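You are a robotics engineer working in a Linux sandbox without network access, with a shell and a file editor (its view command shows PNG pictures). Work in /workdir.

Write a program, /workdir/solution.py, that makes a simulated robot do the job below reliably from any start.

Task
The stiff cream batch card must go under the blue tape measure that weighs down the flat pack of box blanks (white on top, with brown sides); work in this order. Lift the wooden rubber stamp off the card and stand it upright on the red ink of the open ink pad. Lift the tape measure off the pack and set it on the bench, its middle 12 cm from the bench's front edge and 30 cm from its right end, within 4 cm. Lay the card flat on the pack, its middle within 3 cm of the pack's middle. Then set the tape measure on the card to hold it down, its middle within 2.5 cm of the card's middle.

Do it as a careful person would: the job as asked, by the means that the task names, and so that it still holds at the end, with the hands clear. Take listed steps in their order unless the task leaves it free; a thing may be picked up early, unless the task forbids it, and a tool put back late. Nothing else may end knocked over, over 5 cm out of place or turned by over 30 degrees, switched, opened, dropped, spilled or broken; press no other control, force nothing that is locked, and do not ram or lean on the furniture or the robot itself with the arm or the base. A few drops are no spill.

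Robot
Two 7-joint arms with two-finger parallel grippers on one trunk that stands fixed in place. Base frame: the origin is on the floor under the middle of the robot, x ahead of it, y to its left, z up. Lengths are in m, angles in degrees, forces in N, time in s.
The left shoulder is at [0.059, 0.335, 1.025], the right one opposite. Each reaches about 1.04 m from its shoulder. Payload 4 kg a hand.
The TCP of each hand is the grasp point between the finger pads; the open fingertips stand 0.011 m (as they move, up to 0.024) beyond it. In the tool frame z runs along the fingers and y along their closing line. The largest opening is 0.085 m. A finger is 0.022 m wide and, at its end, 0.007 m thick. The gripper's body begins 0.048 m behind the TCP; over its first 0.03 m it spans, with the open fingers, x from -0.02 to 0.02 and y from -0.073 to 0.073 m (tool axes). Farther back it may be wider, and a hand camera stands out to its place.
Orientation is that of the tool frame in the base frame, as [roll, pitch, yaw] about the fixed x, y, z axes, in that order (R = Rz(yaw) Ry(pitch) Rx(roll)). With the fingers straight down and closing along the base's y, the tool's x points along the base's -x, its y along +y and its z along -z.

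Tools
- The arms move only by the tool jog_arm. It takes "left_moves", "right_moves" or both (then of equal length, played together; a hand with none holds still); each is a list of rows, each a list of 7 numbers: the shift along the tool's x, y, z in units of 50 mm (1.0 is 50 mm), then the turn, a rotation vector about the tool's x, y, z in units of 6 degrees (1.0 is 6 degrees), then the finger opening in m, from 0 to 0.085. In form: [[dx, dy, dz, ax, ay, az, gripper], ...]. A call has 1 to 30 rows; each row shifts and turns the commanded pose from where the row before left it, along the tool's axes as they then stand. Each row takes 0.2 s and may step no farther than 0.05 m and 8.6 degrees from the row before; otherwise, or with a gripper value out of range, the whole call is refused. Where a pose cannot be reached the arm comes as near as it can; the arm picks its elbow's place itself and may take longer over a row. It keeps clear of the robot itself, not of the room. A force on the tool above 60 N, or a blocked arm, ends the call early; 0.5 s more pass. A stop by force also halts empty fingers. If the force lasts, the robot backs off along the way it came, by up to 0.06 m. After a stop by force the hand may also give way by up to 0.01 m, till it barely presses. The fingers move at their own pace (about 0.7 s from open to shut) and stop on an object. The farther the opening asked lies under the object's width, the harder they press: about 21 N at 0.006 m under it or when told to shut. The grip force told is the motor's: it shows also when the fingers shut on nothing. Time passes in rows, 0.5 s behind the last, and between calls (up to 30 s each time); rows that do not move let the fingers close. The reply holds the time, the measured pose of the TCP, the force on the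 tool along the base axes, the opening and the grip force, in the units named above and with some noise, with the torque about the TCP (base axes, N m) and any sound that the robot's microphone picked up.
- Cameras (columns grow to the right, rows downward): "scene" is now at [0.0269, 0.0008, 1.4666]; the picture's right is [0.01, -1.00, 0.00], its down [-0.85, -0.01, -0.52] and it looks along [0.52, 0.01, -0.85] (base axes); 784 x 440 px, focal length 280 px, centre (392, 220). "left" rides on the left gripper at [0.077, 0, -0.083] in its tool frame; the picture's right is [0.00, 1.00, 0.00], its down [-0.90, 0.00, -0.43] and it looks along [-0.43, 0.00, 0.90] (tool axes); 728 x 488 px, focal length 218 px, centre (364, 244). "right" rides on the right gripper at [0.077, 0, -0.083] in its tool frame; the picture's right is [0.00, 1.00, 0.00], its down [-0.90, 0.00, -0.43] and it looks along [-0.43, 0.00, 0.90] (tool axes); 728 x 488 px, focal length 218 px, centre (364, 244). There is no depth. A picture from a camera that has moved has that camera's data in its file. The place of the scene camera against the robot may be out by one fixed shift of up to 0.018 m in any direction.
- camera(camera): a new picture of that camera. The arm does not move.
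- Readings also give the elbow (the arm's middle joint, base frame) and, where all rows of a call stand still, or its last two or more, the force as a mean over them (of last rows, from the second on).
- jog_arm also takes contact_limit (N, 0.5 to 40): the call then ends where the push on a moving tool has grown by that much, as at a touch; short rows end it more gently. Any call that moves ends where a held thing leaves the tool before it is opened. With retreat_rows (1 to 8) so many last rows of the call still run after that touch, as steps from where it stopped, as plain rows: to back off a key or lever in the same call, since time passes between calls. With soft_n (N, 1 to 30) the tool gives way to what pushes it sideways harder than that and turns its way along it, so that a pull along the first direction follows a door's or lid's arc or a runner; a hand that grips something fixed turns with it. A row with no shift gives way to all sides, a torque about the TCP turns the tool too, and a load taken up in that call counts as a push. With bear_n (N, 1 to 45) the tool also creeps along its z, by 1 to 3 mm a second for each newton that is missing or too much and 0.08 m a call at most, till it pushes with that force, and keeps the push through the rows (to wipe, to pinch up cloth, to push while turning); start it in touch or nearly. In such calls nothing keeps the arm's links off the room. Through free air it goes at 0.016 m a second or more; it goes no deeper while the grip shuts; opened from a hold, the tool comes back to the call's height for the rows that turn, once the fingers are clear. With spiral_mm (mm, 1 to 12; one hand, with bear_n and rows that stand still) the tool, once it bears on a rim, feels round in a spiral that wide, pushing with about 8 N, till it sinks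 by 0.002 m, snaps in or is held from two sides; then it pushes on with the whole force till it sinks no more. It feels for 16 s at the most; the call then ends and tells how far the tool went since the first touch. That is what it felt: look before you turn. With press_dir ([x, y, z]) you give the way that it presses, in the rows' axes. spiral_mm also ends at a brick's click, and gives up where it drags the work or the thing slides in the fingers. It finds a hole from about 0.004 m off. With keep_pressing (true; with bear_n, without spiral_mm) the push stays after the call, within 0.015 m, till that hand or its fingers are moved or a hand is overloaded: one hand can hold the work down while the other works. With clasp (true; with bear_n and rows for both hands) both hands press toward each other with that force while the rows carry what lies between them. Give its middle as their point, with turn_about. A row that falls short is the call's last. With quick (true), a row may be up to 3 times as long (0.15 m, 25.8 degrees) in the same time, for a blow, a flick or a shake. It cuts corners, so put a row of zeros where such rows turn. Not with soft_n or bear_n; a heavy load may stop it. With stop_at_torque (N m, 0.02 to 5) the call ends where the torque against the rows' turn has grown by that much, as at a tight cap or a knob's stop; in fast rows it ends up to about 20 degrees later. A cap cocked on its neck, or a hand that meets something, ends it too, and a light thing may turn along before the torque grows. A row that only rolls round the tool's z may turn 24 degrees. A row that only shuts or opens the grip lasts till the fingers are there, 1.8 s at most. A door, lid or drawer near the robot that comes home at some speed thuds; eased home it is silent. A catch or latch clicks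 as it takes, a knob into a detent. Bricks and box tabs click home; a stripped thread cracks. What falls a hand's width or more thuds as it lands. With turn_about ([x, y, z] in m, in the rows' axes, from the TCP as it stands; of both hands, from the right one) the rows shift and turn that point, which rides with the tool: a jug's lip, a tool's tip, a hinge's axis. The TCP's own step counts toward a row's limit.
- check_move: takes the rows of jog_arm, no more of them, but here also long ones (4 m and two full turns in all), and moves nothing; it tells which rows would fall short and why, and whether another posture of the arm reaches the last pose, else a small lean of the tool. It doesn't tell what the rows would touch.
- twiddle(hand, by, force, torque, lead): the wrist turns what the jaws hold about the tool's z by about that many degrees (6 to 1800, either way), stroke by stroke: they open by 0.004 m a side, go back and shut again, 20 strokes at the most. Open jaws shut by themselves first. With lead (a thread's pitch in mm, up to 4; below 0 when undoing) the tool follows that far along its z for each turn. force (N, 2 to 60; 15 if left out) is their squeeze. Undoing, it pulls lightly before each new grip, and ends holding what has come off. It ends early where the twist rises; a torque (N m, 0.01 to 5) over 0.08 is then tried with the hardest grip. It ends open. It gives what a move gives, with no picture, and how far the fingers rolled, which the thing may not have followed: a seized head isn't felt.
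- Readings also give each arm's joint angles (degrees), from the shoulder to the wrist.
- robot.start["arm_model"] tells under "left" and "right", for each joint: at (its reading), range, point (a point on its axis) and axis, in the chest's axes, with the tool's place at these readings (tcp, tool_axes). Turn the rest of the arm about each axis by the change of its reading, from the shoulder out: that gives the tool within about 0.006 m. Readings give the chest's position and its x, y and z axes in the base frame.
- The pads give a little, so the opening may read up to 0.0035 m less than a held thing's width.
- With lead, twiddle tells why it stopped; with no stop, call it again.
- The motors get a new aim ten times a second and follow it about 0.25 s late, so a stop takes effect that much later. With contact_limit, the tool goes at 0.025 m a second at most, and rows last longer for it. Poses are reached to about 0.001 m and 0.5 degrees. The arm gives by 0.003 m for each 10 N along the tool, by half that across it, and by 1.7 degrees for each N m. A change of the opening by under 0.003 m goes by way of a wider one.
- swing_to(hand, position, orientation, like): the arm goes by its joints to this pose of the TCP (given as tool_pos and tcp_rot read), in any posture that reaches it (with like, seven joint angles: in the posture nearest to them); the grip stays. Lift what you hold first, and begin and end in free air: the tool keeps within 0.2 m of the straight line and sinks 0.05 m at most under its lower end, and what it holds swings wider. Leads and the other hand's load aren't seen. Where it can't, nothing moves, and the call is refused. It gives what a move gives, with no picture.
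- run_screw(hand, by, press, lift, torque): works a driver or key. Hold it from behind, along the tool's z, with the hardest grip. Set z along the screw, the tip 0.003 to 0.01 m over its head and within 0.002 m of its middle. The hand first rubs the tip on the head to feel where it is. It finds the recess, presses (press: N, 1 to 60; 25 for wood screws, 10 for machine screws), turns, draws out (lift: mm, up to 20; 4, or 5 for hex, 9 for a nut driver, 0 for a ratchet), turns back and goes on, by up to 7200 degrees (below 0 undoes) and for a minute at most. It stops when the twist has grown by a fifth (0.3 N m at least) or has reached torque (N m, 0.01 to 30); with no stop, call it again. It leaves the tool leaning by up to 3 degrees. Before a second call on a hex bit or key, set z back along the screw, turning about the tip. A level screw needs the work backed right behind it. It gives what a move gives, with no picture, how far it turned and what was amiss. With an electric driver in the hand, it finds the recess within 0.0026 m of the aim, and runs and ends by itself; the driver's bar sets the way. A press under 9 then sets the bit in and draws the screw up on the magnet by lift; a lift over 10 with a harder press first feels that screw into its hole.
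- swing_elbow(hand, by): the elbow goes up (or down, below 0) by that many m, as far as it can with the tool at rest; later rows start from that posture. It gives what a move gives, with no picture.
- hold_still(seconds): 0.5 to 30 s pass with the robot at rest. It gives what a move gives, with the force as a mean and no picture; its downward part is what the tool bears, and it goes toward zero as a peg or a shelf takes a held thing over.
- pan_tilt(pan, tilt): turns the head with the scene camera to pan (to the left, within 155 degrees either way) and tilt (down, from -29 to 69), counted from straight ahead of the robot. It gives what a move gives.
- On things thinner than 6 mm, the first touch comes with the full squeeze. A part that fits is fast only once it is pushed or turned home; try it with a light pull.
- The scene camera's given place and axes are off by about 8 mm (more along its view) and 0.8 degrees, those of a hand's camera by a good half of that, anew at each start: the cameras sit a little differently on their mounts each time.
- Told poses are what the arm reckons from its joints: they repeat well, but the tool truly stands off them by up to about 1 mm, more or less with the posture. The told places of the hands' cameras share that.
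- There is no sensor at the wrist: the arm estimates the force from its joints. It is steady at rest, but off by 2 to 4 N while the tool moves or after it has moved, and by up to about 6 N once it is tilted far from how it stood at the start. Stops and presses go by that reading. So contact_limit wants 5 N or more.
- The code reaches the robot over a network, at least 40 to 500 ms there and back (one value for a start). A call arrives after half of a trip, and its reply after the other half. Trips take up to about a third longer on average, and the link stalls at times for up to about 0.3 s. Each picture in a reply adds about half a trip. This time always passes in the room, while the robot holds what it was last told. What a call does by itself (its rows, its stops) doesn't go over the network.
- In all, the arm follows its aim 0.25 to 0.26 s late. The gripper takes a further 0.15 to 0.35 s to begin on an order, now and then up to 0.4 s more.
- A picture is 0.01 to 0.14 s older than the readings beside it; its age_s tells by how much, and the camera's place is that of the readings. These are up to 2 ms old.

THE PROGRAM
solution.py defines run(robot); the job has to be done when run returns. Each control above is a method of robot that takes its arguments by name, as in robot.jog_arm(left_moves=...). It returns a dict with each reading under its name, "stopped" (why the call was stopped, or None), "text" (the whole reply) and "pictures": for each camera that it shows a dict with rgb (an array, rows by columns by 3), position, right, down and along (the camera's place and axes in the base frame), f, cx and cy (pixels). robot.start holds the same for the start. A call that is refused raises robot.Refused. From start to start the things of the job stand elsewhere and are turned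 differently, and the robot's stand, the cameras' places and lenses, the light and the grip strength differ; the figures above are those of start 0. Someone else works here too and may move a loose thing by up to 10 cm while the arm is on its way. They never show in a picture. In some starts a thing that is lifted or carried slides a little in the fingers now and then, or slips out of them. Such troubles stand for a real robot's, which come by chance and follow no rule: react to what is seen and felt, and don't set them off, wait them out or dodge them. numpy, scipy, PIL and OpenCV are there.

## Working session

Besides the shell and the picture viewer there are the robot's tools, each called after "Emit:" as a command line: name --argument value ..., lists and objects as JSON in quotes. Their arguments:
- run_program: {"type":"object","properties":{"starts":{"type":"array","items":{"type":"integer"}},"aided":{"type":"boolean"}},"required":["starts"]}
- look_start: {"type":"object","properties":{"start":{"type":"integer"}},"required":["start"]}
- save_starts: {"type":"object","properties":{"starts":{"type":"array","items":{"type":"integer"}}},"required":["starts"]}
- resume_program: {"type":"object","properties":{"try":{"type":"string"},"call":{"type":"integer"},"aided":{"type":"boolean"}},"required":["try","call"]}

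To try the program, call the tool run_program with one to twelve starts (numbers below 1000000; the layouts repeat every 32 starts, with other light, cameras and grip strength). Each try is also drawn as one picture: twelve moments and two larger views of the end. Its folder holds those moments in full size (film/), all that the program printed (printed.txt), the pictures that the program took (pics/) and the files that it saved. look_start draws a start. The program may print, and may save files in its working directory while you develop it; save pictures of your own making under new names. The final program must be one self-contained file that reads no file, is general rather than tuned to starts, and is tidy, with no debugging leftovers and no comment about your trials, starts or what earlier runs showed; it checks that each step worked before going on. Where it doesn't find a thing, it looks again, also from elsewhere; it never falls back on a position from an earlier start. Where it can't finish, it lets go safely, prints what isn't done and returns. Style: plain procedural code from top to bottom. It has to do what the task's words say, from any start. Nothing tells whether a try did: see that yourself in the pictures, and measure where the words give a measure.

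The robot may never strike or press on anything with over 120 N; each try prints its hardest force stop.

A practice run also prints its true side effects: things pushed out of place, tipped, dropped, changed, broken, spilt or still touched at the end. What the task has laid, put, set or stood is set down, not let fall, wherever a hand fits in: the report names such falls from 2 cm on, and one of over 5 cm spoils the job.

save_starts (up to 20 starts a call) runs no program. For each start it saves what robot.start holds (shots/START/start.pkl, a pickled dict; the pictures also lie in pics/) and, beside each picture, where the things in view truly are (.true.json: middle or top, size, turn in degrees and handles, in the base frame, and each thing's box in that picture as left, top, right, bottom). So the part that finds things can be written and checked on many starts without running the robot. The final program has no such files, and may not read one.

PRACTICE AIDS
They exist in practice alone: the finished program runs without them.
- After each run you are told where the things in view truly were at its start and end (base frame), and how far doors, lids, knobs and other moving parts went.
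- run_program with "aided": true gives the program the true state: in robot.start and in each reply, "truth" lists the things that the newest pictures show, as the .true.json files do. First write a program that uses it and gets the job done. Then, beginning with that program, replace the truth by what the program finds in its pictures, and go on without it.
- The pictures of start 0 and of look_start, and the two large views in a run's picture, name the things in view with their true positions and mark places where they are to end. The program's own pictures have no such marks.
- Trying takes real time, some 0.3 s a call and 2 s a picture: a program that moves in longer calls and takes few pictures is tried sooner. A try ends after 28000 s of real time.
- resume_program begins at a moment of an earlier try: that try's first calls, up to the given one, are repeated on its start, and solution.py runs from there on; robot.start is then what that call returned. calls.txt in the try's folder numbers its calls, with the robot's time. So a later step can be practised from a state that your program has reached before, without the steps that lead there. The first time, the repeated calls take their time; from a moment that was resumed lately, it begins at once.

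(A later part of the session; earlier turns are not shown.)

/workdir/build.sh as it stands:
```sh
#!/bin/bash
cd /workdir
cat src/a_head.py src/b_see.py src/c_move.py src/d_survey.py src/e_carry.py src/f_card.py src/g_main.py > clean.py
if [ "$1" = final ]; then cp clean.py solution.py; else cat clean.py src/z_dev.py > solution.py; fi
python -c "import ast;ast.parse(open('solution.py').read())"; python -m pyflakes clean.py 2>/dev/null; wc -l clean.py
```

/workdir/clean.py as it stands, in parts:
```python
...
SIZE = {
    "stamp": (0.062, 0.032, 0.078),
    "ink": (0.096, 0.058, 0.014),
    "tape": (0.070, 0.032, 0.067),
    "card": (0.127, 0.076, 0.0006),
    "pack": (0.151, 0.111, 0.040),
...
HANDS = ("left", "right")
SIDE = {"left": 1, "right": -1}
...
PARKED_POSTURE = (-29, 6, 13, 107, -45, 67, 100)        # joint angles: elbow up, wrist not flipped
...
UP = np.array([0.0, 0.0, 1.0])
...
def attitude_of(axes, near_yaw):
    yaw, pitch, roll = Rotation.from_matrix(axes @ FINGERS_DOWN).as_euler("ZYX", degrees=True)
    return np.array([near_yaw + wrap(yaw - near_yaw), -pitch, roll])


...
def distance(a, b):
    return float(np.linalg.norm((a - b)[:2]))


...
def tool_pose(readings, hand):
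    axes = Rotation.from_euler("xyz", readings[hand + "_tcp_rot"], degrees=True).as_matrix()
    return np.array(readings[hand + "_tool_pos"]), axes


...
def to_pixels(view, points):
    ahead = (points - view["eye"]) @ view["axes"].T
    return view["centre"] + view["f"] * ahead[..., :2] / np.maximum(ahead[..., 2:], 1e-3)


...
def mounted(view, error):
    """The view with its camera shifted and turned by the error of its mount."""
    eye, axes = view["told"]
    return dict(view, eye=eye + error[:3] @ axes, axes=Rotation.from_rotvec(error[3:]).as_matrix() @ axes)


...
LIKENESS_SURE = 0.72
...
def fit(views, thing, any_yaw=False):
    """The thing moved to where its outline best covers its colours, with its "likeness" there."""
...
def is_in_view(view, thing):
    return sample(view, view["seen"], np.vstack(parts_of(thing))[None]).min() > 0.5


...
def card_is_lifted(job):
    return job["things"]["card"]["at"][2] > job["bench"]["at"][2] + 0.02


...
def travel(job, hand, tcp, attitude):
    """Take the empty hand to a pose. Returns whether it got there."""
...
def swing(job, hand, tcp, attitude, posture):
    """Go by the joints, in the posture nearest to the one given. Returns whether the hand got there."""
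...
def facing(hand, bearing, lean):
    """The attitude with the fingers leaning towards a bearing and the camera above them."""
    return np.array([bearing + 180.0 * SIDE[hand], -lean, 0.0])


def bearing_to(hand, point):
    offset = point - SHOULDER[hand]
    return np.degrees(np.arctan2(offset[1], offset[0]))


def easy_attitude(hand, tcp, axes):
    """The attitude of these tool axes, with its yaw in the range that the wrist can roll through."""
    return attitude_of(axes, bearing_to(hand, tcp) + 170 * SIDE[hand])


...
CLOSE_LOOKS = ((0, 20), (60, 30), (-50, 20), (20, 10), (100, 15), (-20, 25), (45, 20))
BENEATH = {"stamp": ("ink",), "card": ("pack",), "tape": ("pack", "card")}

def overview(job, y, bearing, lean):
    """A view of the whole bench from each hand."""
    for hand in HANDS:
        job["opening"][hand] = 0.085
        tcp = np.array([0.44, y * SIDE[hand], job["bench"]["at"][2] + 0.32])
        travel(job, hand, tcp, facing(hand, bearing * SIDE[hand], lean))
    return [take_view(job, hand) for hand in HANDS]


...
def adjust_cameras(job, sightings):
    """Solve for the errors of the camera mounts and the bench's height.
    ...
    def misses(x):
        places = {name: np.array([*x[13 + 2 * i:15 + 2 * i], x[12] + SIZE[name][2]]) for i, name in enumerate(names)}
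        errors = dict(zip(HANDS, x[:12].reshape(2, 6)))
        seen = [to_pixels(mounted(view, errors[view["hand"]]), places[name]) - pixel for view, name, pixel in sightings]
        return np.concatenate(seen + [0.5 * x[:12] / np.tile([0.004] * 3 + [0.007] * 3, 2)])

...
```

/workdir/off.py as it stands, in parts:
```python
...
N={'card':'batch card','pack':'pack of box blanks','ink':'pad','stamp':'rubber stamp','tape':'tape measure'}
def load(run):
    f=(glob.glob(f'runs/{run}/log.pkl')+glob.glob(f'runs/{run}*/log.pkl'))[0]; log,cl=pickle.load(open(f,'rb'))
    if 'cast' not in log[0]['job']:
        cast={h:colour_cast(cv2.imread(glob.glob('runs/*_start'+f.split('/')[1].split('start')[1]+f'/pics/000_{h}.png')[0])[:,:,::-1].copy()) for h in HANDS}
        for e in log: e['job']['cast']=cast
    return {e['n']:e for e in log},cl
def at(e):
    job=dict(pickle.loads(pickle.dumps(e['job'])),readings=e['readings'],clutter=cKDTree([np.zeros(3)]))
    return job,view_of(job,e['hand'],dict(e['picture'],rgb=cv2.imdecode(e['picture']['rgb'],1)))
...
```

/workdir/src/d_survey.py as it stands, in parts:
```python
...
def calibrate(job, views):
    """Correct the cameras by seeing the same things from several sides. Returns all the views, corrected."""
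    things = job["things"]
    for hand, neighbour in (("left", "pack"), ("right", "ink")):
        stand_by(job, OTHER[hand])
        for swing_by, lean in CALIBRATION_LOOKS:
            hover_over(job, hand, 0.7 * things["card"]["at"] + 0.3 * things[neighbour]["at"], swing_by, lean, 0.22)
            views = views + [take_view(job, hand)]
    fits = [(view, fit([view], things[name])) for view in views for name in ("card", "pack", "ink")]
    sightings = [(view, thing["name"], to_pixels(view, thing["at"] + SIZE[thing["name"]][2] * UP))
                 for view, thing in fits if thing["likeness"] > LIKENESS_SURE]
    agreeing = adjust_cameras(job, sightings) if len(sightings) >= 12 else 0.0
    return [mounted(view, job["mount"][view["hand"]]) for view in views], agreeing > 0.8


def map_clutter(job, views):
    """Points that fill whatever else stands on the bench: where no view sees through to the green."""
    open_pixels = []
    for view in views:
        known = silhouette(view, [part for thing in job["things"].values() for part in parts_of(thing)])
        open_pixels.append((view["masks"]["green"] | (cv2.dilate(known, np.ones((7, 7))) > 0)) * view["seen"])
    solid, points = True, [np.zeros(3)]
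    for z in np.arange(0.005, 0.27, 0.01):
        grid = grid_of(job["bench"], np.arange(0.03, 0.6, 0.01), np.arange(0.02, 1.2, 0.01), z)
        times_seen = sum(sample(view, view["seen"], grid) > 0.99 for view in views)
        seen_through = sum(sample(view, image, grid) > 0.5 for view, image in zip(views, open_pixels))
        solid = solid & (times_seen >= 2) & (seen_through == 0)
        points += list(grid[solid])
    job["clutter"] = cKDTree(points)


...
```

View /workdir/view/m.png

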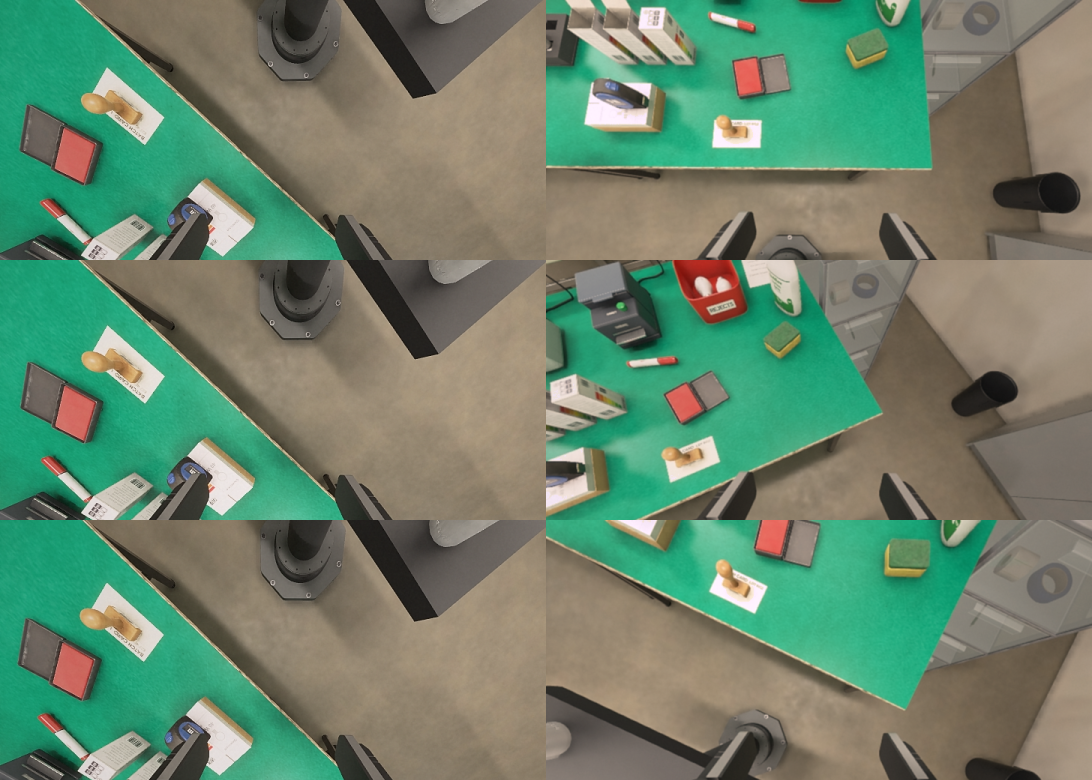

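```bash
cd /workdir && python - <<'E'
from off import *
R={h:[] for h in HANDS}
for d in sorted(glob.glob('shots/*'),key=lambda s:int(s.split('/')[1])):
    s=pickle.load(open(d+'/start.pkl','rb'))
    for h in HANDS: R[h].append([int(d.split('/')[1]),*s[h+'_joint angles'],*s[h+'_tool_pos'],*attitude_of(tool_pose(s,h)[1],0),s[h+'_gripper_width']])
np.set_printoptions(precision=2,suppress=True,linewidth=200)
for h in HANDS:
    a=np.array(R[h]); m=np.median(a,0); print(h,'\nmed',m[1:],'\nmin',a.min(0)[1:],'\nmax',a.max(0)[1:])
    dev=np.abs(a[:,1:8]-m[1:8]).max(1)
    for i in np.argsort(-dev)[:12]: print(a[i][:11])
print([j['range'] for j in s['arm_model']['left']['joints']] if 'joints' in s['arm_model']['left'] else s['arm_model']['left'])
E
```

```text
left 
med [ -0.75  17.3  -33.5   81.25   9.3   85.   146.8    0.43   0.17   1.09   0.     0.    -0.     0.09] 
min [ -41.3   -41.4   -86.3    69.3   -21.2    75.7  -165.2     0.36    0.09    1.04   -0.2    -0.1    -0.2     0.09] 
max [138.7   40.2   93.5   93.6   41.2   94.9  165.3    0.53   0.35   1.15   0.3    0.3    0.2    0.09]
[ 275.     22.8    25.1    37.8    79.1   -15.3    80.9  -165.2     0.53    0.34    1.04]
[ 246.     56.8    21.9    75.7    86.    -21.2    88.5  -161.6     0.46    0.29    1.09]
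[211.   138.7  -38.7   93.5   90.    38.7   87.8  133.9    0.48   0.26   1.04]
[270.   130.5  -41.4   84.2   93.6   41.2   91.   132.7    0.46   0.3    1.05]
[280.   -37.9   26.2  -86.3   85.5   26.3   92.2  133.3    0.41   0.22   1.11]
[217.   -39.    21.8  -80.5   86.8   21.5   89.4  139.     0.4    0.22   1.11]
[216.   -41.    40.2  -79.2   75.1   39.5   94.4  148.7    0.52   0.35   1.07]
[206.   -41.3   31.9  -77.3   89.2   31.2   84.   142.8    0.46   0.29   1.05]
[ 13.   -27.    33.6  -68.7   82.5   31.2   84.8  138.9    0.49   0.23   1.04]
[ 21.   -30.    19.1  -67.1   89.9   17.7   82.8  141.8    0.41   0.21   1.08]
[226.   -26.    19.4  -65.7   83.9   17.6   87.9  141.     0.42   0.19   1.1 ]
[292.   -32.2   24.9  -61.5   83.2   21.7   84.6  150.8    0.47   0.27   1.07]
right 
med [-15.85  19.35 -52.1   81.7   14.75  86.65 142.95   0.43  -0.19   1.09   0.     0.     0.     0.09] 
min [-46.6    7.9  -95.2   69.7    0.3   78.8  134.3    0.36  -0.3    1.04  -0.2   -0.2   -0.2    0.09] 
max [ 34.6   39.    -1.7   91.1   37.5   98.4  151.4    0.52  -0.1    1.15   0.2    0.3    0.1    0.09]
[203.    34.6    8.    -1.7   79.6    0.3   92.5  143.6    0.36  -0.11   1.15]
[ 18.   -46.3   26.2  -95.2   83.1   26.4   98.4  134.7    0.39  -0.24   1.15]
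[207.   -44.5   22.8  -88.3   83.8   22.9   94.9  138.4    0.4   -0.24   1.14]
[234.   -46.6   21.4  -86.1   89.    21.4   89.3  140.5    0.39  -0.24   1.11]
[217.   -38.1   25.3  -85.1   85.7   25.2   91.7  134.3    0.41  -0.22   1.11]
[255.   -37.7   24.5  -84.3   84.6   24.6   92.4  135.1    0.41  -0.22   1.12]
[  5.    16.1    7.9  -22.7   80.4    3.    92.3  141.6    0.36  -0.12   1.15]
[208.   -42.5   33.6  -83.5   84.7   33.4   90.8  140.8    0.46  -0.29   1.08]
[218.   -39.5   34.6  -83.3   82.7   34.4   92.2  139.1    0.47  -0.28   1.08]
[270.    15.2   21.   -24.1   69.7    8.4   91.   142.3    0.45  -0.1    1.12]
[240.   -43.1   33.1  -82.9   85.5   32.9   89.8  141.4    0.46  -0.29   1.07]
[282.   -38.4   22.2  -82.    83.    22.    93.4  138.4    0.4   -0.22   1.13]
{'at': [3.65, 19.25, -34.57, 78.11, 10.85, 85.88, 142.51], 'range': [[-175.0, 175.0], [-126.0, 126.0], [-175.0, 175.0], [2.0, 145.0], [-175.0, 175.0], [-117.0, 117.0], [-175.0, 175.0]], 'point': [[0.06, 0.33, -0.1284], [0.0603, 0.3354, 0.0], [0.13, 0.3373, 0.1986], [0.1955, 0.3279, 0.3984], [0.3567, 0.1964, 0.3848], [0.4405, 0.1319, 0.3772], [0.4405, 0.1318, 0.2098]], 'axis': [[0.0, 0.0, -1.0], [0.0637, 0.998, 0.0], [0.3291, -0.021, 0.9441], [0.587, 0.7877, -0.1871], [0.7916, -0.6069, -0.0712], [0.6084, 0.7936, 0.0006], [0.0009, 0.0001, -1.0]], 'slides': [False, False, False, False, False, False, False], 'tcp': [0.4406, 0.1318, 0.0677], 'tool_axes': [[-1.0, -0.0002, -0.0009], [-0.0002, 1.0, 0.0001], [0.0009, 0.0001, -1.0]]}
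```

```bash
cd /workdir && cat > t35.py <<'E'
from off import *
R={h:[] for h in HANDS}; first={h:[] for h in HANDS}
for p in sorted(glob.glob('runs/0[23]*/log.pkl')):
    run=p.split('/')[1]
    if run=='036_start275': continue
    log,_=pickle.load(open(p,'rb'))
    for k,e in enumerate(log):
        for h in HANDS:
            r=e['readings']; tcp,ax=tool_pose(r,h); att=easy_attitude(h,tcp,ax)
            if abs(att[2])>45: continue
            row=[int(run.split('start')[1]),e['n'],*r[h+'_joint angles'],att[0]-bearing_to(h,tcp),att[1]]
            R[h].append(row)
            if k==1 and e['n']<6: first[h].append(row)
np.set_printoptions(precision=0,suppress=True,linewidth=200)
for h in HANDS:
    a=np.array(R[h]); print(h,len(a)); print(np.percentile(a[:,2:],[0,0.5,5,50,95,99.5,100],axis=0)); print('first',np.percentile(np.array(first[h])[:,2:],[0,50,100],axis=0))
    for name,m in (('j2<0',a[:,3]<0),('|j1|>90',np.abs(a[:,2])>90),('|j3|>100',np.abs(a[:,4])>100),('|j7|>165',np.abs(a[:,8])>165)): print(name,m.sum(),sorted(set(a[m,0].astype(int).tolist())))
E
python t35.py
```

```text
left 3144
[[-175.  -94. -176.   26. -115.  -54. -158.   30.  -51.]
 [-170.  -75. -144.   33. -104.    2.  -95.   30.  -50.]
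 [-165.  -61. -124.   52.  -76.   33.  -39.  107.  -40.]
 [ -96.   45. -103.  105.   22.   58.   36.  128.  -40.]
 [  21.   69.    0.  109.   62.   93.  119.  199.   -0.]
 [  54.   79.   72.  113.   80.  107.  134.  245.    0.]
 [ 111.   82.  128.  115.  152.  115.  167.  281.    0.]]
first [[-57. -14. -68. 110. -41.  41. -44. 198. -35.]
 [-27. -10. -49. 111.   6.  46. -25. 199. -32.]
 [111.  36. 128. 113.  24.  62.  25. 200. -32.]]
j2<0 1050 [63, 68, 69, 70, 71, 72, 73, 74, 75, 76, 77, 78, 79, 80, 81, 82, 83, 84, 86, 87, 88, 96, 106, 203, 214, 222, 234, 255, 273, 297, 313]
|j1|>90 1961 [63, 64, 68, 69, 70, 71, 72, 73, 74, 75, 76, 77, 78, 79, 80, 81, 82, 83, 84, 85, 86, 87, 88, 106, 203, 214, 222, 234, 255, 273, 297, 313]
|j3|>100 1783 [63, 64, 69, 70, 71, 72, 73, 74, 75, 76, 78, 79, 80, 81, 82, 83, 84, 85, 86, 87, 88, 106, 203, 214, 222, 234, 255, 273, 297, 313]
|j7|>165 4 [78, 85, 203, 222]
right 2970
[[-166.  -76. -176.   22. -160.  -87.  -94. -291.  -50.]
 [-166.  -56. -107.   28. -130.  -48.  -76. -261.  -50.]
 [ -70.   -2.  -58.   55.  -60.   24.  -34. -207.  -50.]
 [ -16.   23.    7.  105.  -43.   61.   95. -129.  -40.]
 [  45.   60.   43.  110.   18.   74.  114. -122.  -10.]
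 [  73.   71.   74.  124.   34.   99.  146.  -30.    9.]
 [ 102.   74.  141.  134.   42.  105.  174.  -30.   45.]]
first [[ -69.  -29.  -67.  110.  -51.   41.  -38. -200.  -35.]
 [ -42.  -13.  -57.  110.   -3.   46.  -15. -199.  -32.]
 [ 102.   42.  126.  113.   20.   64.   34. -198.  -32.]]
j2<0 154 [63, 68, 69, 70, 71, 72, 73, 74, 75, 76, 77, 78, 79, 80, 81, 82, 83, 84, 85, 86, 87, 88, 96, 106, 203, 214, 222, 234, 255, 273, 297, 313]
|j1|>90 100 [74, 75, 78, 79, 106]
|j3|>100 40 [74, 75, 106]
|j7|>165 4 [71, 106]
```

```bash
cd /workdir && python - <<'E'
p='src/d_survey.py'; s=open(p).read()
s=s.replace('''        travel(job, hand, tcp, facing(hand, bearing * SIDE[hand], lean))
''','''        attitude = facing(hand, bearing * SIDE[hand], lean)
        if not travel(job, hand, tcp, attitude):
            swing(job, hand, tcp, attitude, PARKED_POSTURE)
''')
s=s.replace('''        return np.concatenate(seen + [0.5 * x[:12] / np.tile([0.004] * 3 + [0.007] * 3, 2)])''','''        return np.concatenate(seen + [x[:12] / np.tile(MOUNT_PLAY, 2)])''')
s=s.replace('''BENEATH = {''','''MOUNT_PLAY = (0.008, 0.008, 0.008, 0.014, 0.014, 0.014)         # shifts and turns (rad) that weigh like a pixel
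BENEATH = {''')
open(p,'w').write(s)
E
./build.sh; cat > t36.py <<'E'
from off import *
import clean
from multiprocessing import Pool
cv2.setNumThreads(1)
V={'old':((.008,.008,.008,.014,.014,.014),1),'z20':((.008,.008,.02,.014,.014,.014),1),'z20x2':((.008,.008,.02,.014,.014,.014),2),'z40x2':((.008,.008,.04,.014,.014,.014),2),'oldx2':((.008,.008,.008,.014,.014,.014),2)}
def cen(tr): return np.array(tr.get('centre',tr.get('top')))
def one(run):
    log,_=load(run); es=list(log.values())
    k=next((i for i,e in enumerate(es) if len(e['job']['things'])==5),None)
    if k!=8: return []
    out=[]; base=[at(e)[1] for e in es[:8]]
    later=[e for e in es[8:] if 0.06<e['readings'][e['hand']+'_gripper_width']]; later=later[::max(len(later)//10,1)]
    lv=[at(e) for e in later]
    for name,(play,its) in V.items():
        clean.MOUNT_PLAY=play; job=at(es[7])[0]; views=base; things=job['things']
        for it in range(its):
            fits=[(v,fit([v],things[n])) for v in views for n in ('card','pack','ink')]
            s=[(v,t['name'],to_pixels(v,t['at']+SIZE[t['name']][2]*UP)) for v,t in fits if t['likeness']>LIKENESS_SURE]
            ag=adjust_cameras(job,s); views=[mounted(v,job['mount'][v['hand']]) for v in views]
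        errs=[]
        for e,(j,v) in zip(later,lv):
            v=mounted(v,job['mount'][v['hand']]); dz=(job['bench']['at'][2]-j['bench']['at'][2])*UP
            for n,th in j['things'].items():
                tr=e['truth'].get(N[n])
                if not tr or distance(th['at'],cen(tr))>0.012 or not is_in_view(v,th): continue
                if n=='card' and card_is_lifted(j) or np.linalg.norm(v['eye']-th['at'])>0.5: continue
                f=fit([v],dict(th,at=th['at']+dz)); errs.append((distance(f['at'],cen(tr)),f['likeness']))
        errs=np.array(errs)
        out.append((run,name,len(s),ag,job['bench']['at'][2]-0.78,job['mount']['left'][2],job['mount']['right'][2],errs[:,0].mean(),errs[:,0].max(),errs[:,1].mean()))
    return out
if __name__=='__main__':
    runs=[p.split('/')[1] for p in sorted(glob.glob('runs/02[67]*/log.pkl')+glob.glob('runs/036*/log.pkl'))]
    res=sum(Pool(2).map(one,runs,1),[])
    for k in V:
        a=np.array([r[2:] for r in res if r[1]==k]); print(f"{k:6s}{len(a)} n min {a[:,0].min():.0f} agree mean {a[:,1].mean():.3f} min {a[:,1].min():.2f} | dz {1000*a[:,2].mean():.1f}+-{1000*a[:,2].std():.1f} max {1000*np.abs(a[:,2]).max():.1f} | err {1000*a[:,5].mean():.2f} worst run {1000*a[:,5].max():.1f} max {1000*a[:,6].mean():.1f} L {a[:,7].mean():.3f}")
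    for r in res:
        if r[0] in ('036_start255','036_start214','036_start106'): print(r[0],r[1],r[2],round(r[3],2),np.round(np.array(r[4:9])*1000,1),round(r[9],3))
E
time OMP_NUM_THREADS=1 python t36.py
```

```text
1464 clean.py
old   28 n min 17 agree mean 0.989 min 0.83 | dz -0.4+-1.6 max 3.3 | err 2.53 worst run 4.7 max 6.2 L 0.909
z20   28 n min 17 agree mean 0.989 min 0.83 | dz -0.5+-1.6 max 3.8 | err 2.55 worst run 4.7 max 6.1 L 0.908
z20x2 28 n min 18 agree mean 0.997 min 0.95 | dz -0.3+-1.7 max 3.8 | err 2.61 worst run 4.7 max 6.7 L 0.907
z40x2 28 n min 18 agree mean 0.991 min 0.90 | dz -0.3+-1.7 max 3.8 | err 2.57 worst run 4.7 max 6.4 L 0.907
oldx2 28 n min 18 agree mean 0.991 min 0.90 | dz -0.3+-1.7 max 3.8 | err 2.57 worst run 4.7 max 6.5 L 0.907
036_start106 old 20 0.95 [ 1.1  0.8 -0.5  4.6 13. ] 0.881
036_start106 z20 20 0.95 [ 1.1  0.9 -0.6  4.7 13. ] 0.882
036_start106 z20x2 20 0.95 [ 1.4  0.8 -0.3  4.7 13.4] 0.88
036_start106 z40x2 20 0.95 [ 1.4  0.8 -0.3  4.7 13.4] 0.879
036_start106 oldx2 20 0.95 [ 1.5  0.4 -0.4  4.7 13. ] 0.878
036_start214 old 17 1.0 [ 0.1  6.1 20.3  2.8  6.8] 0.879
036_start214 z20 17 1.0 [-0.7  7.4 21.4  3.1  7.1] 0.871
036_start214 z20x2 21 1.0 [ 2.8  4.8 18.6  3.8 10.8] 0.869
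036_start214 z40x2 21 1.0 [ 1.8  6.  19.4  3.7 10.8] 0.867
036_start214 oldx2 21 1.0 [ 2.6  5.  18.8  3.9 10.3] 0.868
036_start255 old 18 0.83 [ 0.1 14.8 -1.9  3.1  7.1] 0.915
036_start255 z20 18 0.83 [-0.1 15.1 -1.8  3.1  7.1] 0.915
036_start255 z20x2 21 1.0 [ 0.5 19.4 -1.9  2.1  4.7] 0.924
036_start255 z40x2 21 1.0 [ 0.4 19.2 -1.9  2.   4. ] 0.924
036_start255 oldx2 21 1.0 [ 0.2 19.6 -1.8  2.2  4.8] 0.924
real	0m59.158s
user	1m51.218s
sys	0m4.081s
```

```bash
cd /workdir && python - <<'E'
p='src/d_survey.py'; s=open(p).read()
old=s[s.index('    fits = [(view, fit([view], things[name]))'):s.index('def map_clutter')]
new='''    for _ in range(2):
        fits = [(view, fit([view], things[name])) for view in views for name in ("card", "pack", "ink")]
        sightings = [(view, thing["name"], to_pixels(view, thing["at"] + SIZE[thing["name"]][2] * UP))
                     for view, thing in fits if thing["likeness"] > LIKENESS_SURE]
        agreeing = adjust_cameras(job, sightings) if len(sightings) >= 12 else 0.0
        views = [mounted(view, job["mount"][view["hand"]]) for view in views]
    return views, agreeing > 0.8


'''
s=s.replace(old,new); open(p,'w').write(s)
E
./build.sh
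```

```text
1466 clean.py
```

Emit:
run_program --starts '[275,246,211,270,216,280,207,231,289,268]' --aided true

```text
start 275: the program ran to its end; ended at 360 s after 229 calls; force stops 0; side effects: none; picture: runs/037_start275/film.png
truly, at the start (base frame, m): rubber stamp middle [0.64, 0.02, 0.82], turned -90.0 degrees; pad top [0.798, -0.006, 0.794], turned -168.0 degrees; tape measure middle [0.7, 0.26, 0.853], turned -90.0 degrees; checking bench top top [0.69, 0.35, 0.78], turned -90.0 degrees; batch card middle [0.64, 0.02, 0.78], turned -90.0 degrees; pack of box blanks middle [0.7, 0.3, 0.8], turned 0.0 degrees; empty bulb box middle [0.87, 0.34, 0.828], turned -90.0 degrees; sample box flap middle [0.867, 0.18, 0.876], turned to -0.0 degrees (shut 0.0, open 150.0); empty bulb box flap middle [0.913, 0.34, 0.901], turned to 125.0 degrees (shut 0.0, open 150.0); empty bulb box middle [0.87, 0.26, 0.828], turned -90.0 degrees; empty bulb box flap middle [0.913, 0.26, 0.901], turned to 125.0 degrees (shut 0.0, open 150.0); sample box middle [0.87, 0.18, 0.828], turned -90.0 degrees; light bulb middle [0.869, 0.527, 0.83], turned -70.0 degrees
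truly, at the end (base frame, m): rubber stamp middle [0.796, -0.004, 0.833], turned -166.0 degrees; pad top [0.798, -0.006, 0.794], turned -168.0 degrees; tape measure middle [0.699, 0.279, 0.854], turned -60.0 degrees; checking bench top top [0.69, 0.35, 0.78], turned -90.0 degrees; batch card middle [0.698, 0.282, 0.82], turned -89.0 degrees; pack of box blanks middle [0.7, 0.3, 0.8], turned 0.0 degrees
truly, parts that move: sample box flap turns from 0 (shut) to 150 (open) degrees: -0 at the start, -0 to -0 on the way, -0 at the end; empty bulb box flap turns from 0 (shut) to 150 (open) degrees: 125 at the start, 125 to 125 on the way, 125 at the end; empty bulb box flap turns from 0 (shut) to 150 (open) degrees: 125 at the start, 125 to 125 on the way, 125 at the end; empty bulb box flap turns from 0 (shut) to 150 (open) degrees: 125 at the start, 125 to 125 on the way, 125 at the end; print button slides from 0 (shut) to 4 (open) mm: -0 at the start, -0 to -0 on the way, -0 at the end; printer lid turns from 0 (shut) to 100 (open) degrees: -0 at the start, -0 to -0 on the way, -0 at the end; voltage dial turns from 0 (shut) to 120 (open) degrees: 60 at the start, 60 to 60 on the way, 60 at the end; tester's switch turns from 0 (shut) to 90 (open) degrees: 0 at the start, 0 to 0 on the way, 0 at the end
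Done.
7 steps [229 360s] END cpu 33

start 246: the program ran to its end; ended at 334 s after 219 calls; force stops 0; side effects: none; picture: runs/037_start246/film.png
truly, at the start (base frame, m): rubber stamp middle [0.64, 0.02, 0.82], turned -90.0 degrees; pad top [0.775, -0.058, 0.794], turned -146.0 degrees; tape measure middle [0.7, 0.26, 0.853], turned -90.0 degrees; checking bench top top [0.69, 0.35, 0.78], turned -90.0 degrees; batch card middle [0.64, 0.02, 0.78], turned -90.0 degrees; pack of box blanks middle [0.7, 0.3, 0.8], turned 0.0 degrees
truly, at the end (base frame, m): rubber stamp middle [0.775, -0.057, 0.833], turned -146.0 degrees; pad top [0.775, -0.058, 0.794], turned -146.0 degrees; tape measure middle [0.699, 0.282, 0.854], turned -27.0 degrees; checking bench top top [0.69, 0.35, 0.78], turned -90.0 degrees; batch card middle [0.698, 0.283, 0.82], turned -88.0 degrees; pack of box blanks middle [0.7, 0.3, 0.8], turned 0.0 degrees
truly, parts that move: sample box flap turns from 0 (shut) to 150 (open) degrees: -0 at the start, -0 to -0 on the way, -0 at the end; empty bulb box flap turns from 0 (shut) to 150 (open) degrees: 125 at the start, 125 to 125 on the way, 125 at the end; empty bulb box flap turns from 0 (shut) to 150 (open) degrees: 125 at the start, 125 to 125 on the way, 125 at the end; empty bulb box flap turns from 0 (shut) to 150 (open) degrees: 125 at the start, 125 to 125 on the way, 125 at the end; print button slides from 0 (shut) to 4 (open) mm: -0 at the start, -0 to -0 on the way, -0 at the end; voltage dial turns from 0 (shut) to 120 (open) degrees: 60 at the start, 60 to 60 on the way, 60 at the end; printer lid turns from 0 (shut) to 100 (open) degrees: -0 at the start, -0 to -0 on the way, -0 at the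 end
Done.
7 steps [219 334s] END cpu 33

start 211: the program ran to its end; ended at 361 s after 215 calls; force stops 0; side effects: none; picture: runs/037_start211/film.png
truly, at the start (base frame, m): rubber stamp middle [0.64, 0.02, 0.82], turned -90.0 degrees; pad top [0.798, -0.006, 0.794], turned -168.0 degrees; tape measure middle [0.7, 0.26, 0.853], turned -90.0 degrees; batch card middle [0.64, 0.02, 0.78], turned -90.0 degrees; pack of box blanks middle [0.7, 0.3, 0.8], turned 0.0 degrees; sample box flap middle [0.867, 0.18, 0.876], turned to -0.0 degrees (shut 0.0, open 150.0); empty bulb box middle [0.87, 0.26, 0.828], turned -90.0 degrees
truly, at the end (base frame, m): rubber stamp middle [0.798, -0.004, 0.833], turned -165.0 degrees; pad top [0.798, -0.006, 0.794], turned -168.0 degrees; tape measure middle [0.703, 0.284, 0.854], turned -62.0 degrees; checking bench top top [0.69, 0.35, 0.78], turned -90.0 degrees; batch card middle [0.702, 0.285, 0.82], turned -91.0 degrees; pack of box blanks middle [0.7, 0.3, 0.8], turned 0.0 degrees
truly, parts that move: sample box flap turns from 0 (shut) to 150 (open) degrees: -0 at the start, -0 to -0 on the way, -0 at the end; empty bulb box flap turns from 0 (shut) to 150 (open) degrees: 125 at the start, 125 to 125 on the way, 125 at the end; empty bulb box flap turns from 0 (shut) to 150 (open) degrees: 125 at the start, 125 to 125 on the way, 125 at the end; empty bulb box flap turns from 0 (shut) to 150 (open) degrees: 125 at the start, 125 to 125 on the way, 125 at the end; print button slides from 0 (shut) to 4 (open) mm: -0 at the start, -0 to -0 on the way, -0 at the end; printer lid turns from 0 (shut) to 100 (open) degrees: -0 at the start, -0 to -0 on the way, -0 at the end; voltage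 dial turns from 0 (shut) to 120 (open) degrees: 60 at the start, 60 to 60 on the way, 60 at the end
Done.
6 steps [215 361s] END cpu 32

start 270: the program ran to its end; ended at 397 s after 236 calls; force stops 0; side effects: none; picture: runs/037_start270/film.png
truly, at the start (base frame, m): rubber stamp middle [0.59, 0.02, 0.82], turned -90.0 degrees; pad top [0.766, -0.007, 0.794], turned -29.0 degrees; tape measure middle [0.65, 0.26, 0.853], turned -90.0 degrees; checking bench top top [0.64, 0.35, 0.78], turned -90.0 degrees; batch card middle [0.59, 0.02, 0.78], turned -90.0 degrees; pack of box blanks middle [0.65, 0.3, 0.8], turned 0.0 degrees; sample box flap middle [0.817, 0.18, 0.876], turned to -0.0 degrees (shut 0.0, open 150.0); empty bulb box middle [0.82, 0.26, 0.828], turned -90.0 degrees; empty bulb box middle [0.82, 0.34, 0.828], turned -90.0 degrees; empty bulb box flap middle [0.863, 0.26, 0.901], turned to 125.0 degrees (shut 0.0, open 150.0); empty bulb box flap middle [0.863, 0.34, 0.901], turned to 125.0 degrees (shut 0.0, open 150.0); sample box middle [0.82, 0.18, 0.828], turned -90.0 degrees
truly, at the end (base frame, m): rubber stamp middle [0.766, -0.007, 0.833], turned -28.0 degrees; pad top [0.766, -0.007, 0.794], turned -28.0 degrees; tape measure middle [0.652, 0.284, 0.854], turned -60.0 degrees; checking bench top top [0.64, 0.35, 0.78], turned -90.0 degrees; batch card middle [0.652, 0.286, 0.82], turned -90.0 degrees; pack of box blanks middle [0.65, 0.3, 0.8], turned 0.0 degrees; light bulb middle [0.819, 0.527, 0.83], turned -70.0 degrees; empty bulb box flap middle [0.863, 0.34, 0.901], turned to 125.0 degrees (shut 0.0, open 150.0); empty bulb box middle [0.82, 0.34, 0.828], turned -90.0 degrees
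truly, parts that move: sample box flap turns from 0 (shut) to 150 (open) degrees: -0 at the start, -0 to -0 on the way, -0 at the end; empty bulb box flap turns from 0 (shut) to 150 (open) degrees: 125 at the start, 125 to 125 on the way, 125 at the end; empty bulb box flap turns from 0 (shut) to 150 (open) degrees: 125 at the start, 125 to 125 on the way, 125 at the end; empty bulb box flap turns from 0 (shut) to 150 (open) degrees: 125 at the start, 125 to 125 on the way, 125 at the end; print button slides from 0 (shut) to 4 (open) mm: -0 at the start, -0 to -0 on the way, -0 at the end; voltage dial turns from 0 (shut) to 120 (open) degrees: 60 at the start, 60 to 60 on the way, 60 at the end; spray bottle trigger turns from 0 (shut) to 20 (open) degrees: -0 at the start, -0 to -0 on the way, -0 at the end
Done.
7 steps [236 397s] END cpu 33

start 216: the program ran to its end; ended at 420 s after 213 calls; force stops 0; side effects: none; picture: runs/037_start216/film.png
truly, at the start (base frame, m): rubber stamp middle [0.59, 0.02, 0.82], turned -90.0 degrees; pad top [0.779, -0.003, 0.794], turned 170.0 degrees; tape measure middle [0.65, 0.26, 0.853], turned -90.0 degrees; checking bench top top [0.64, 0.35, 0.78], turned -90.0 degrees; batch card middle [0.59, 0.02, 0.78], turned -90.0 degrees; pack of box blanks middle [0.65, 0.3, 0.8], turned 0.0 degrees; empty bulb box flap middle [0.863, 0.34, 0.901], turned to 125.0 degrees (shut 0.0, open 150.0); empty bulb box middle [0.82, 0.34, 0.828], turned -90.0 degrees; sample box flap middle [0.817, 0.18, 0.876], turned to -0.0 degrees (shut 0.0, open 150.0); empty bulb box flap middle [0.863, 0.26, 0.901], turned to 125.0 degrees (shut 0.0, open 150.0); empty bulb box middle [0.82, 0.26, 0.828],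 turned -90.0 degrees; light bulb middle [0.819, 0.527, 0.83], turned -70.0 degrees; sample box middle [0.82, 0.18, 0.828], turned -90.0 degrees; light bulb middle [0.819, 0.589, 0.83], turned -90.0 degrees
truly, at the end (base frame, m): rubber stamp middle [0.783, -0.003, 0.833], turned -10.0 degrees; pad top [0.779, -0.003, 0.794], turned 170.0 degrees; tape measure middle [0.653, 0.283, 0.854], turned -61.0 degrees; checking bench top top [0.64, 0.35, 0.78], turned -90.0 degrees; batch card middle [0.653, 0.286, 0.82], turned -90.0 degrees; pack of box blanks middle [0.65, 0.3, 0.8], turned 0.0 degrees; light bulb middle [0.819, 0.527, 0.83], turned -70.0 degrees; empty bulb box flap middle [0.863, 0.34, 0.901], turned to 125.0 degrees (shut 0.0, open 150.0); empty bulb box middle [0.82, 0.34, 0.828], turned -90.0 degrees
truly, parts that move: empty bulb box flap turns from 0 (shut) to 150 (open) degrees: 125 at the start, 125 to 125 on the way, 125 at the end; sample box flap turns from 0 (shut) to 150 (open) degrees: -0 at the start, -0 to -0 on the way, -0 at the end; empty bulb box flap turns from 0 (shut) to 150 (open) degrees: 125 at the start, 125 to 125 on the way, 125 at the end; empty bulb box flap turns from 0 (shut) to 150 (open) degrees: 125 at the start, 125 to 125 on the way, 125 at the end; printer lid turns from 0 (shut) to 100 (open) degrees: -0 at the start, -0 to -0 on the way, -0 at the end; print button slides from 0 (shut) to 4 (open) mm: -0 at the start, -0 to -0 on the way, -0 at the end; voltage dial turns from 0 (shut) to 120 (open) degrees: 60 at the start, 60 to 60 on the way, 60 at the end
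Done.
6 steps [213 420s] END cpu 32

start 280: the program ran to its end; ended at 393 s after 240 calls; force stops 0; side effects: none; picture: runs/037_start280/film.png
truly, at the start (base frame, m): rubber stamp middle [0.59, 0.02, 0.82], turned -90.0 degrees; pad top [0.779, -0.003, 0.794], turned 170.0 degrees; tape measure middle [0.65, 0.26, 0.853], turned -90.0 degrees; checking bench top top [0.64, 0.35, 0.78], turned -90.0 degrees; batch card middle [0.59, 0.02, 0.78], turned -90.0 degrees; pack of box blanks middle [0.65, 0.3, 0.8], turned 0.0 degrees
truly, at the end (base frame, m): rubber stamp middle [0.782, -0.004, 0.833], turned -11.0 degrees; pad top [0.779, -0.003, 0.794], turned 170.0 degrees; tape measure middle [0.647, 0.284, 0.854], turned -59.0 degrees; checking bench top top [0.64, 0.35, 0.78], turned -90.0 degrees; batch card middle [0.648, 0.285, 0.82], turned -89.0 degrees; pack of box blanks middle [0.65, 0.3, 0.8], turned 0.0 degrees; light bulb middle [0.819, 0.527, 0.83], turned -70.0 degrees; empty bulb box flap middle [0.863, 0.34, 0.901], turned to 125.0 degrees (shut 0.0, open 150.0); empty bulb box middle [0.82, 0.34, 0.828], turned -90.0 degrees
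truly, parts that move: sample box flap turns from 0 (shut) to 150 (open) degrees: -0 at the start, -0 to -0 on the way, -0 at the end; empty bulb box flap turns from 0 (shut) to 150 (open) degrees: 125 at the start, 125 to 125 on the way, 125 at the end; empty bulb box flap turns from 0 (shut) to 150 (open) degrees: 125 at the start, 125 to 125 on the way, 125 at the end; empty bulb box flap turns from 0 (shut) to 150 (open) degrees: 125 at the start, 125 to 125 on the way, 125 at the end; print button slides from 0 (shut) to 4 (open) mm: -0 at the start, -0 to -0 on the way, -0 at the end; printer lid turns from 0 (shut) to 100 (open) degrees: -0 at the start, -0 to -0 on the way, -0 at the end; voltage dial turns from 0 (shut) to 120 (open) degrees: 60 at the start, 60 to 60 on the way, 60 at the end
Done.
8 steps [240 393s] END cpu 37

start 207: the program ran to its end; ended at 355 s after 212 calls; force stops 0; side effects: none; picture: runs/037_start207/film.png
truly, at the start (base frame, m): rubber stamp middle [0.59, -0.03, 0.82], turned -90.0 degrees; pad top [0.679, -0.353, 0.794], turned -172.0 degrees; tape measure middle [0.65, 0.21, 0.853], turned -90.0 degrees; checking bench top top [0.64, 0.3, 0.78], turned -90.0 degrees; batch card middle [0.59, -0.03, 0.78], turned -90.0 degrees; pack of box blanks middle [0.65, 0.25, 0.8], turned 0.0 degrees; sample box flap middle [0.817, 0.13, 0.876], turned to -0.0 degrees (shut 0.0, open 150.0)
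truly, at the end (base frame, m): rubber stamp middle [0.681, -0.355, 0.833], turned -174.0 degrees; pad top [0.679, -0.353, 0.794], turned -172.0 degrees; tape measure middle [0.648, 0.236, 0.854], turned -59.0 degrees; checking bench top top [0.64, 0.3, 0.78], turned -90.0 degrees; batch card middle [0.647, 0.236, 0.82], turned -90.0 degrees; pack of box blanks middle [0.65, 0.25, 0.8], turned 0.0 degrees; ink pad middle [0.684, -0.389, 0.788], turned -172.0 degrees; light bulb middle [0.819, 0.477, 0.83], turned -70.0 degrees; light bulb middle [0.819, 0.539, 0.83], turned -90.0 degrees
truly, parts that move: sample box flap turns from 0 (shut) to 150 (open) degrees: -0 at the start, -0 to -0 on the way, -0 at the end; empty bulb box flap turns from 0 (shut) to 150 (open) degrees: 125 at the start, 125 to 125 on the way, 125 at the end; empty bulb box flap turns from 0 (shut) to 150 (open) degrees: 125 at the start, 125 to 125 on the way, 125 at the end; empty bulb box flap turns from 0 (shut) to 150 (open) degrees: 125 at the start, 125 to 125 on the way, 125 at the end; spray bottle trigger turns from 0 (shut) to 20 (open) degrees: -0 at the start, -0 to -0 on the way, -0 at the end; print button slides from 0 (shut) to 4 (open) mm: -0 at the start, -0 to -0 on the way, -0 at the end
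Done.
6 steps [212 355s] END cpu 32

start 231: the program ran to its end; ended at 405 s after 227 calls; force stops 0; side effects: none; picture: runs/037_start231/film.png
truly, at the start (base frame, m): rubber stamp middle [0.64, -0.08, 0.82], turned -90.0 degrees; pad top [0.916, -0.213, 0.794], turned -178.0 degrees; tape measure middle [0.7, 0.16, 0.853], turned -90.0 degrees; checking bench top top [0.69, 0.25, 0.78], turned -90.0 degrees; batch card middle [0.64, -0.08, 0.78], turned -90.0 degrees; pack of box blanks middle [0.7, 0.2, 0.8], turned 0.0 degrees
truly, at the end (base frame, m): rubber stamp middle [0.918, -0.214, 0.833], turned -175.0 degrees; pad top [0.916, -0.213, 0.794], turned -178.0 degrees; tape measure middle [0.7, 0.182, 0.854], turned -121.0 degrees; checking bench top top [0.69, 0.25, 0.78], turned -90.0 degrees; batch card middle [0.701, 0.181, 0.82], turned -91.0 degrees; pack of box blanks middle [0.7, 0.2, 0.8], turned 0.0 degrees
truly, parts that move: sample box flap turns from 0 (shut) to 150 (open) degrees: -0 at the start, -0 to -0 on the way, -0 at the end; empty bulb box flap turns from 0 (shut) to 150 (open) degrees: 125 at the start, 125 to 125 on the way, 125 at the end; empty bulb box flap turns from 0 (shut) to 150 (open) degrees: 125 at the start, 125 to 125 on the way, 125 at the end; spray bottle trigger turns from 0 (shut) to 20 (open) degrees: -0 at the start, -0 to -0 on the way, -0 at the end; empty bulb box flap turns from 0 (shut) to 150 (open) degrees: 125 at the start, 125 to 125 on the way, 125 at the end; print button slides from 0 (shut) to 4 (open) mm: -0 at the start, -0 to -0 on the way, -0 at the end; voltage dial turns from 0 (shut) to 120 (open) degrees: 60 at the start, 60 to 60 on the way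, 60 at the end
Done.
7 steps [227 404s] END cpu 32

start 289: the program ran to its end; ended at 316 s after 200 calls; force stops 0; side effects: none; picture: runs/037_start289/film.png
truly, at the start (base frame, m): rubber stamp middle [0.54, -0.03, 0.82], turned -90.0 degrees; pad top [0.706, -0.119, 0.794], turned -85.0 degrees; tape measure middle [0.6, 0.21, 0.853], turned -90.0 degrees; checking bench top top [0.59, 0.3, 0.78], turned -90.0 degrees; batch card middle [0.54, -0.03, 0.78], turned -90.0 degrees; pack of box blanks middle [0.6, 0.25, 0.8], turned 0.0 degrees; ink pad middle [0.742, -0.116, 0.788], turned -85.0 degrees; sample box flap middle [0.767, 0.13, 0.876], turned to -0.0 degrees (shut 0.0, open 150.0)
truly, at the end (base frame, m): rubber stamp middle [0.708, -0.117, 0.833], turned -86.0 degrees; pad top [0.706, -0.119, 0.794], turned -85.0 degrees; tape measure middle [0.6, 0.237, 0.854], turned -120.0 degrees; checking bench top top [0.59, 0.3, 0.78], turned -90.0 degrees; batch card middle [0.597, 0.237, 0.82], turned -89.0 degrees; pack of box blanks middle [0.6, 0.25, 0.8], turned 0.0 degrees; light bulb middle [0.769, 0.477, 0.83], turned -70.0 degrees; light bulb middle [0.769, 0.539, 0.83], turned -90.0 degrees; empty bulb box flap middle [0.813, 0.29, 0.901], turned to 125.0 degrees (shut 0.0, open 150.0); empty bulb box middle [0.77, 0.29, 0.828], turned -90.0 degrees; sponge middle [0.78, -0.38, 0.796]; light bulb middle [0.769, 0.601, 0.83], turned -110.0 degrees; empty bulb box flap middle [0.813, 0.21, 0.901], turned to 125.0 degrees (shut 0.0, open 150.0); empty bulb box middle [0.77, 0.21, 0.828], turned -90.0 degrees
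truly, parts that move: sample box flap turns from 0 (shut) to 150 (open) degrees: -0 at the start, -0 to -0 on the way, -0 at the end; empty bulb box flap turns from 0 (shut) to 150 (open) degrees: 125 at the start, 125 to 125 on the way, 125 at the end; empty bulb box flap turns from 0 (shut) to 150 (open) degrees: 125 at the start, 125 to 125 on the way, 125 at the end; empty bulb box flap turns from 0 (shut) to 150 (open) degrees: 125 at the start, 125 to 125 on the way, 125 at the end; print button slides from 0 (shut) to 4 (open) mm: -0 at the start, -0 to -0 on the way, -0 at the end; voltage dial turns from 0 (shut) to 120 (open) degrees: 60 at the start, 60 to 60 on the way, 60 at the end; spray bottle trigger turns from 0 (shut) to 20 (open) degrees: -0 at the start, -0 to -0 on the way, -0 at the end
Done.
6 steps [200 316s] END cpu 32

start 268: the program ran to its end; ended at 533 s after 312 calls; force stops 0; side effects: none; picture: runs/037_start268/film.png
truly, at the start (base frame, m): rubber stamp middle [0.59, -0.08, 0.82], turned -90.0 degrees; pad top [0.824, -0.222, 0.794], turned -95.0 degrees; tape measure middle [0.65, 0.16, 0.853], turned -90.0 degrees; checking bench top top [0.64, 0.25, 0.78], turned -90.0 degrees; batch card middle [0.59, -0.08, 0.78], turned -90.0 degrees; pack of box blanks middle [0.65, 0.2, 0.8], turned 0.0 degrees; sample box flap middle [0.817, 0.08, 0.876], turned to -0.0 degrees (shut 0.0, open 150.0)
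truly, at the end (base frame, m): rubber stamp middle [0.824, -0.22, 0.833], turned 85.0 degrees; pad top [0.824, -0.222, 0.794], turned -95.0 degrees; tape measure middle [0.648, 0.168, 0.855], turned 64.0 degrees; checking bench top top [0.64, 0.25, 0.78], turned -90.0 degrees; batch card middle [0.649, 0.168, 0.82], turned -90.0 degrees; pack of box blanks middle [0.65, 0.2, 0.8], turned 0.0 degrees; light bulb middle [0.819, 0.427, 0.83], turned -70.0 degrees; light bulb middle [0.819, 0.489, 0.83], turned -90.0 degrees; light bulb middle [0.819, 0.551, 0.83], turned -110.0 degrees
truly, parts that move: sample box flap turns from 0 (shut) to 150 (open) degrees: -0 at the start, -0 to -0 on the way, -0 at the end; empty bulb box flap turns from 0 (shut) to 150 (open) degrees: 125 at the start, 125 to 125 on the way, 125 at the end; empty bulb box flap turns from 0 (shut) to 150 (open) degrees: 125 at the start, 125 to 125 on the way, 125 at the end; empty bulb box flap turns from 0 (shut) to 150 (open) degrees: 125 at the start, 125 to 125 on the way, 125 at the end; print button slides from 0 (shut) to 4 (open) mm: -0 at the start, -0 to -0 on the way, -0 at the end; voltage dial turns from 0 (shut) to 120 (open) degrees: 60 at the start, 60 to 60 on the way, 60 at the end; spray bottle trigger turns from 0 (shut) to 20 (open) degrees: -0 at the start, -0 to -0 on the way, -0 at the end
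Done.
11 steps [312 532s] END cpu 42
```

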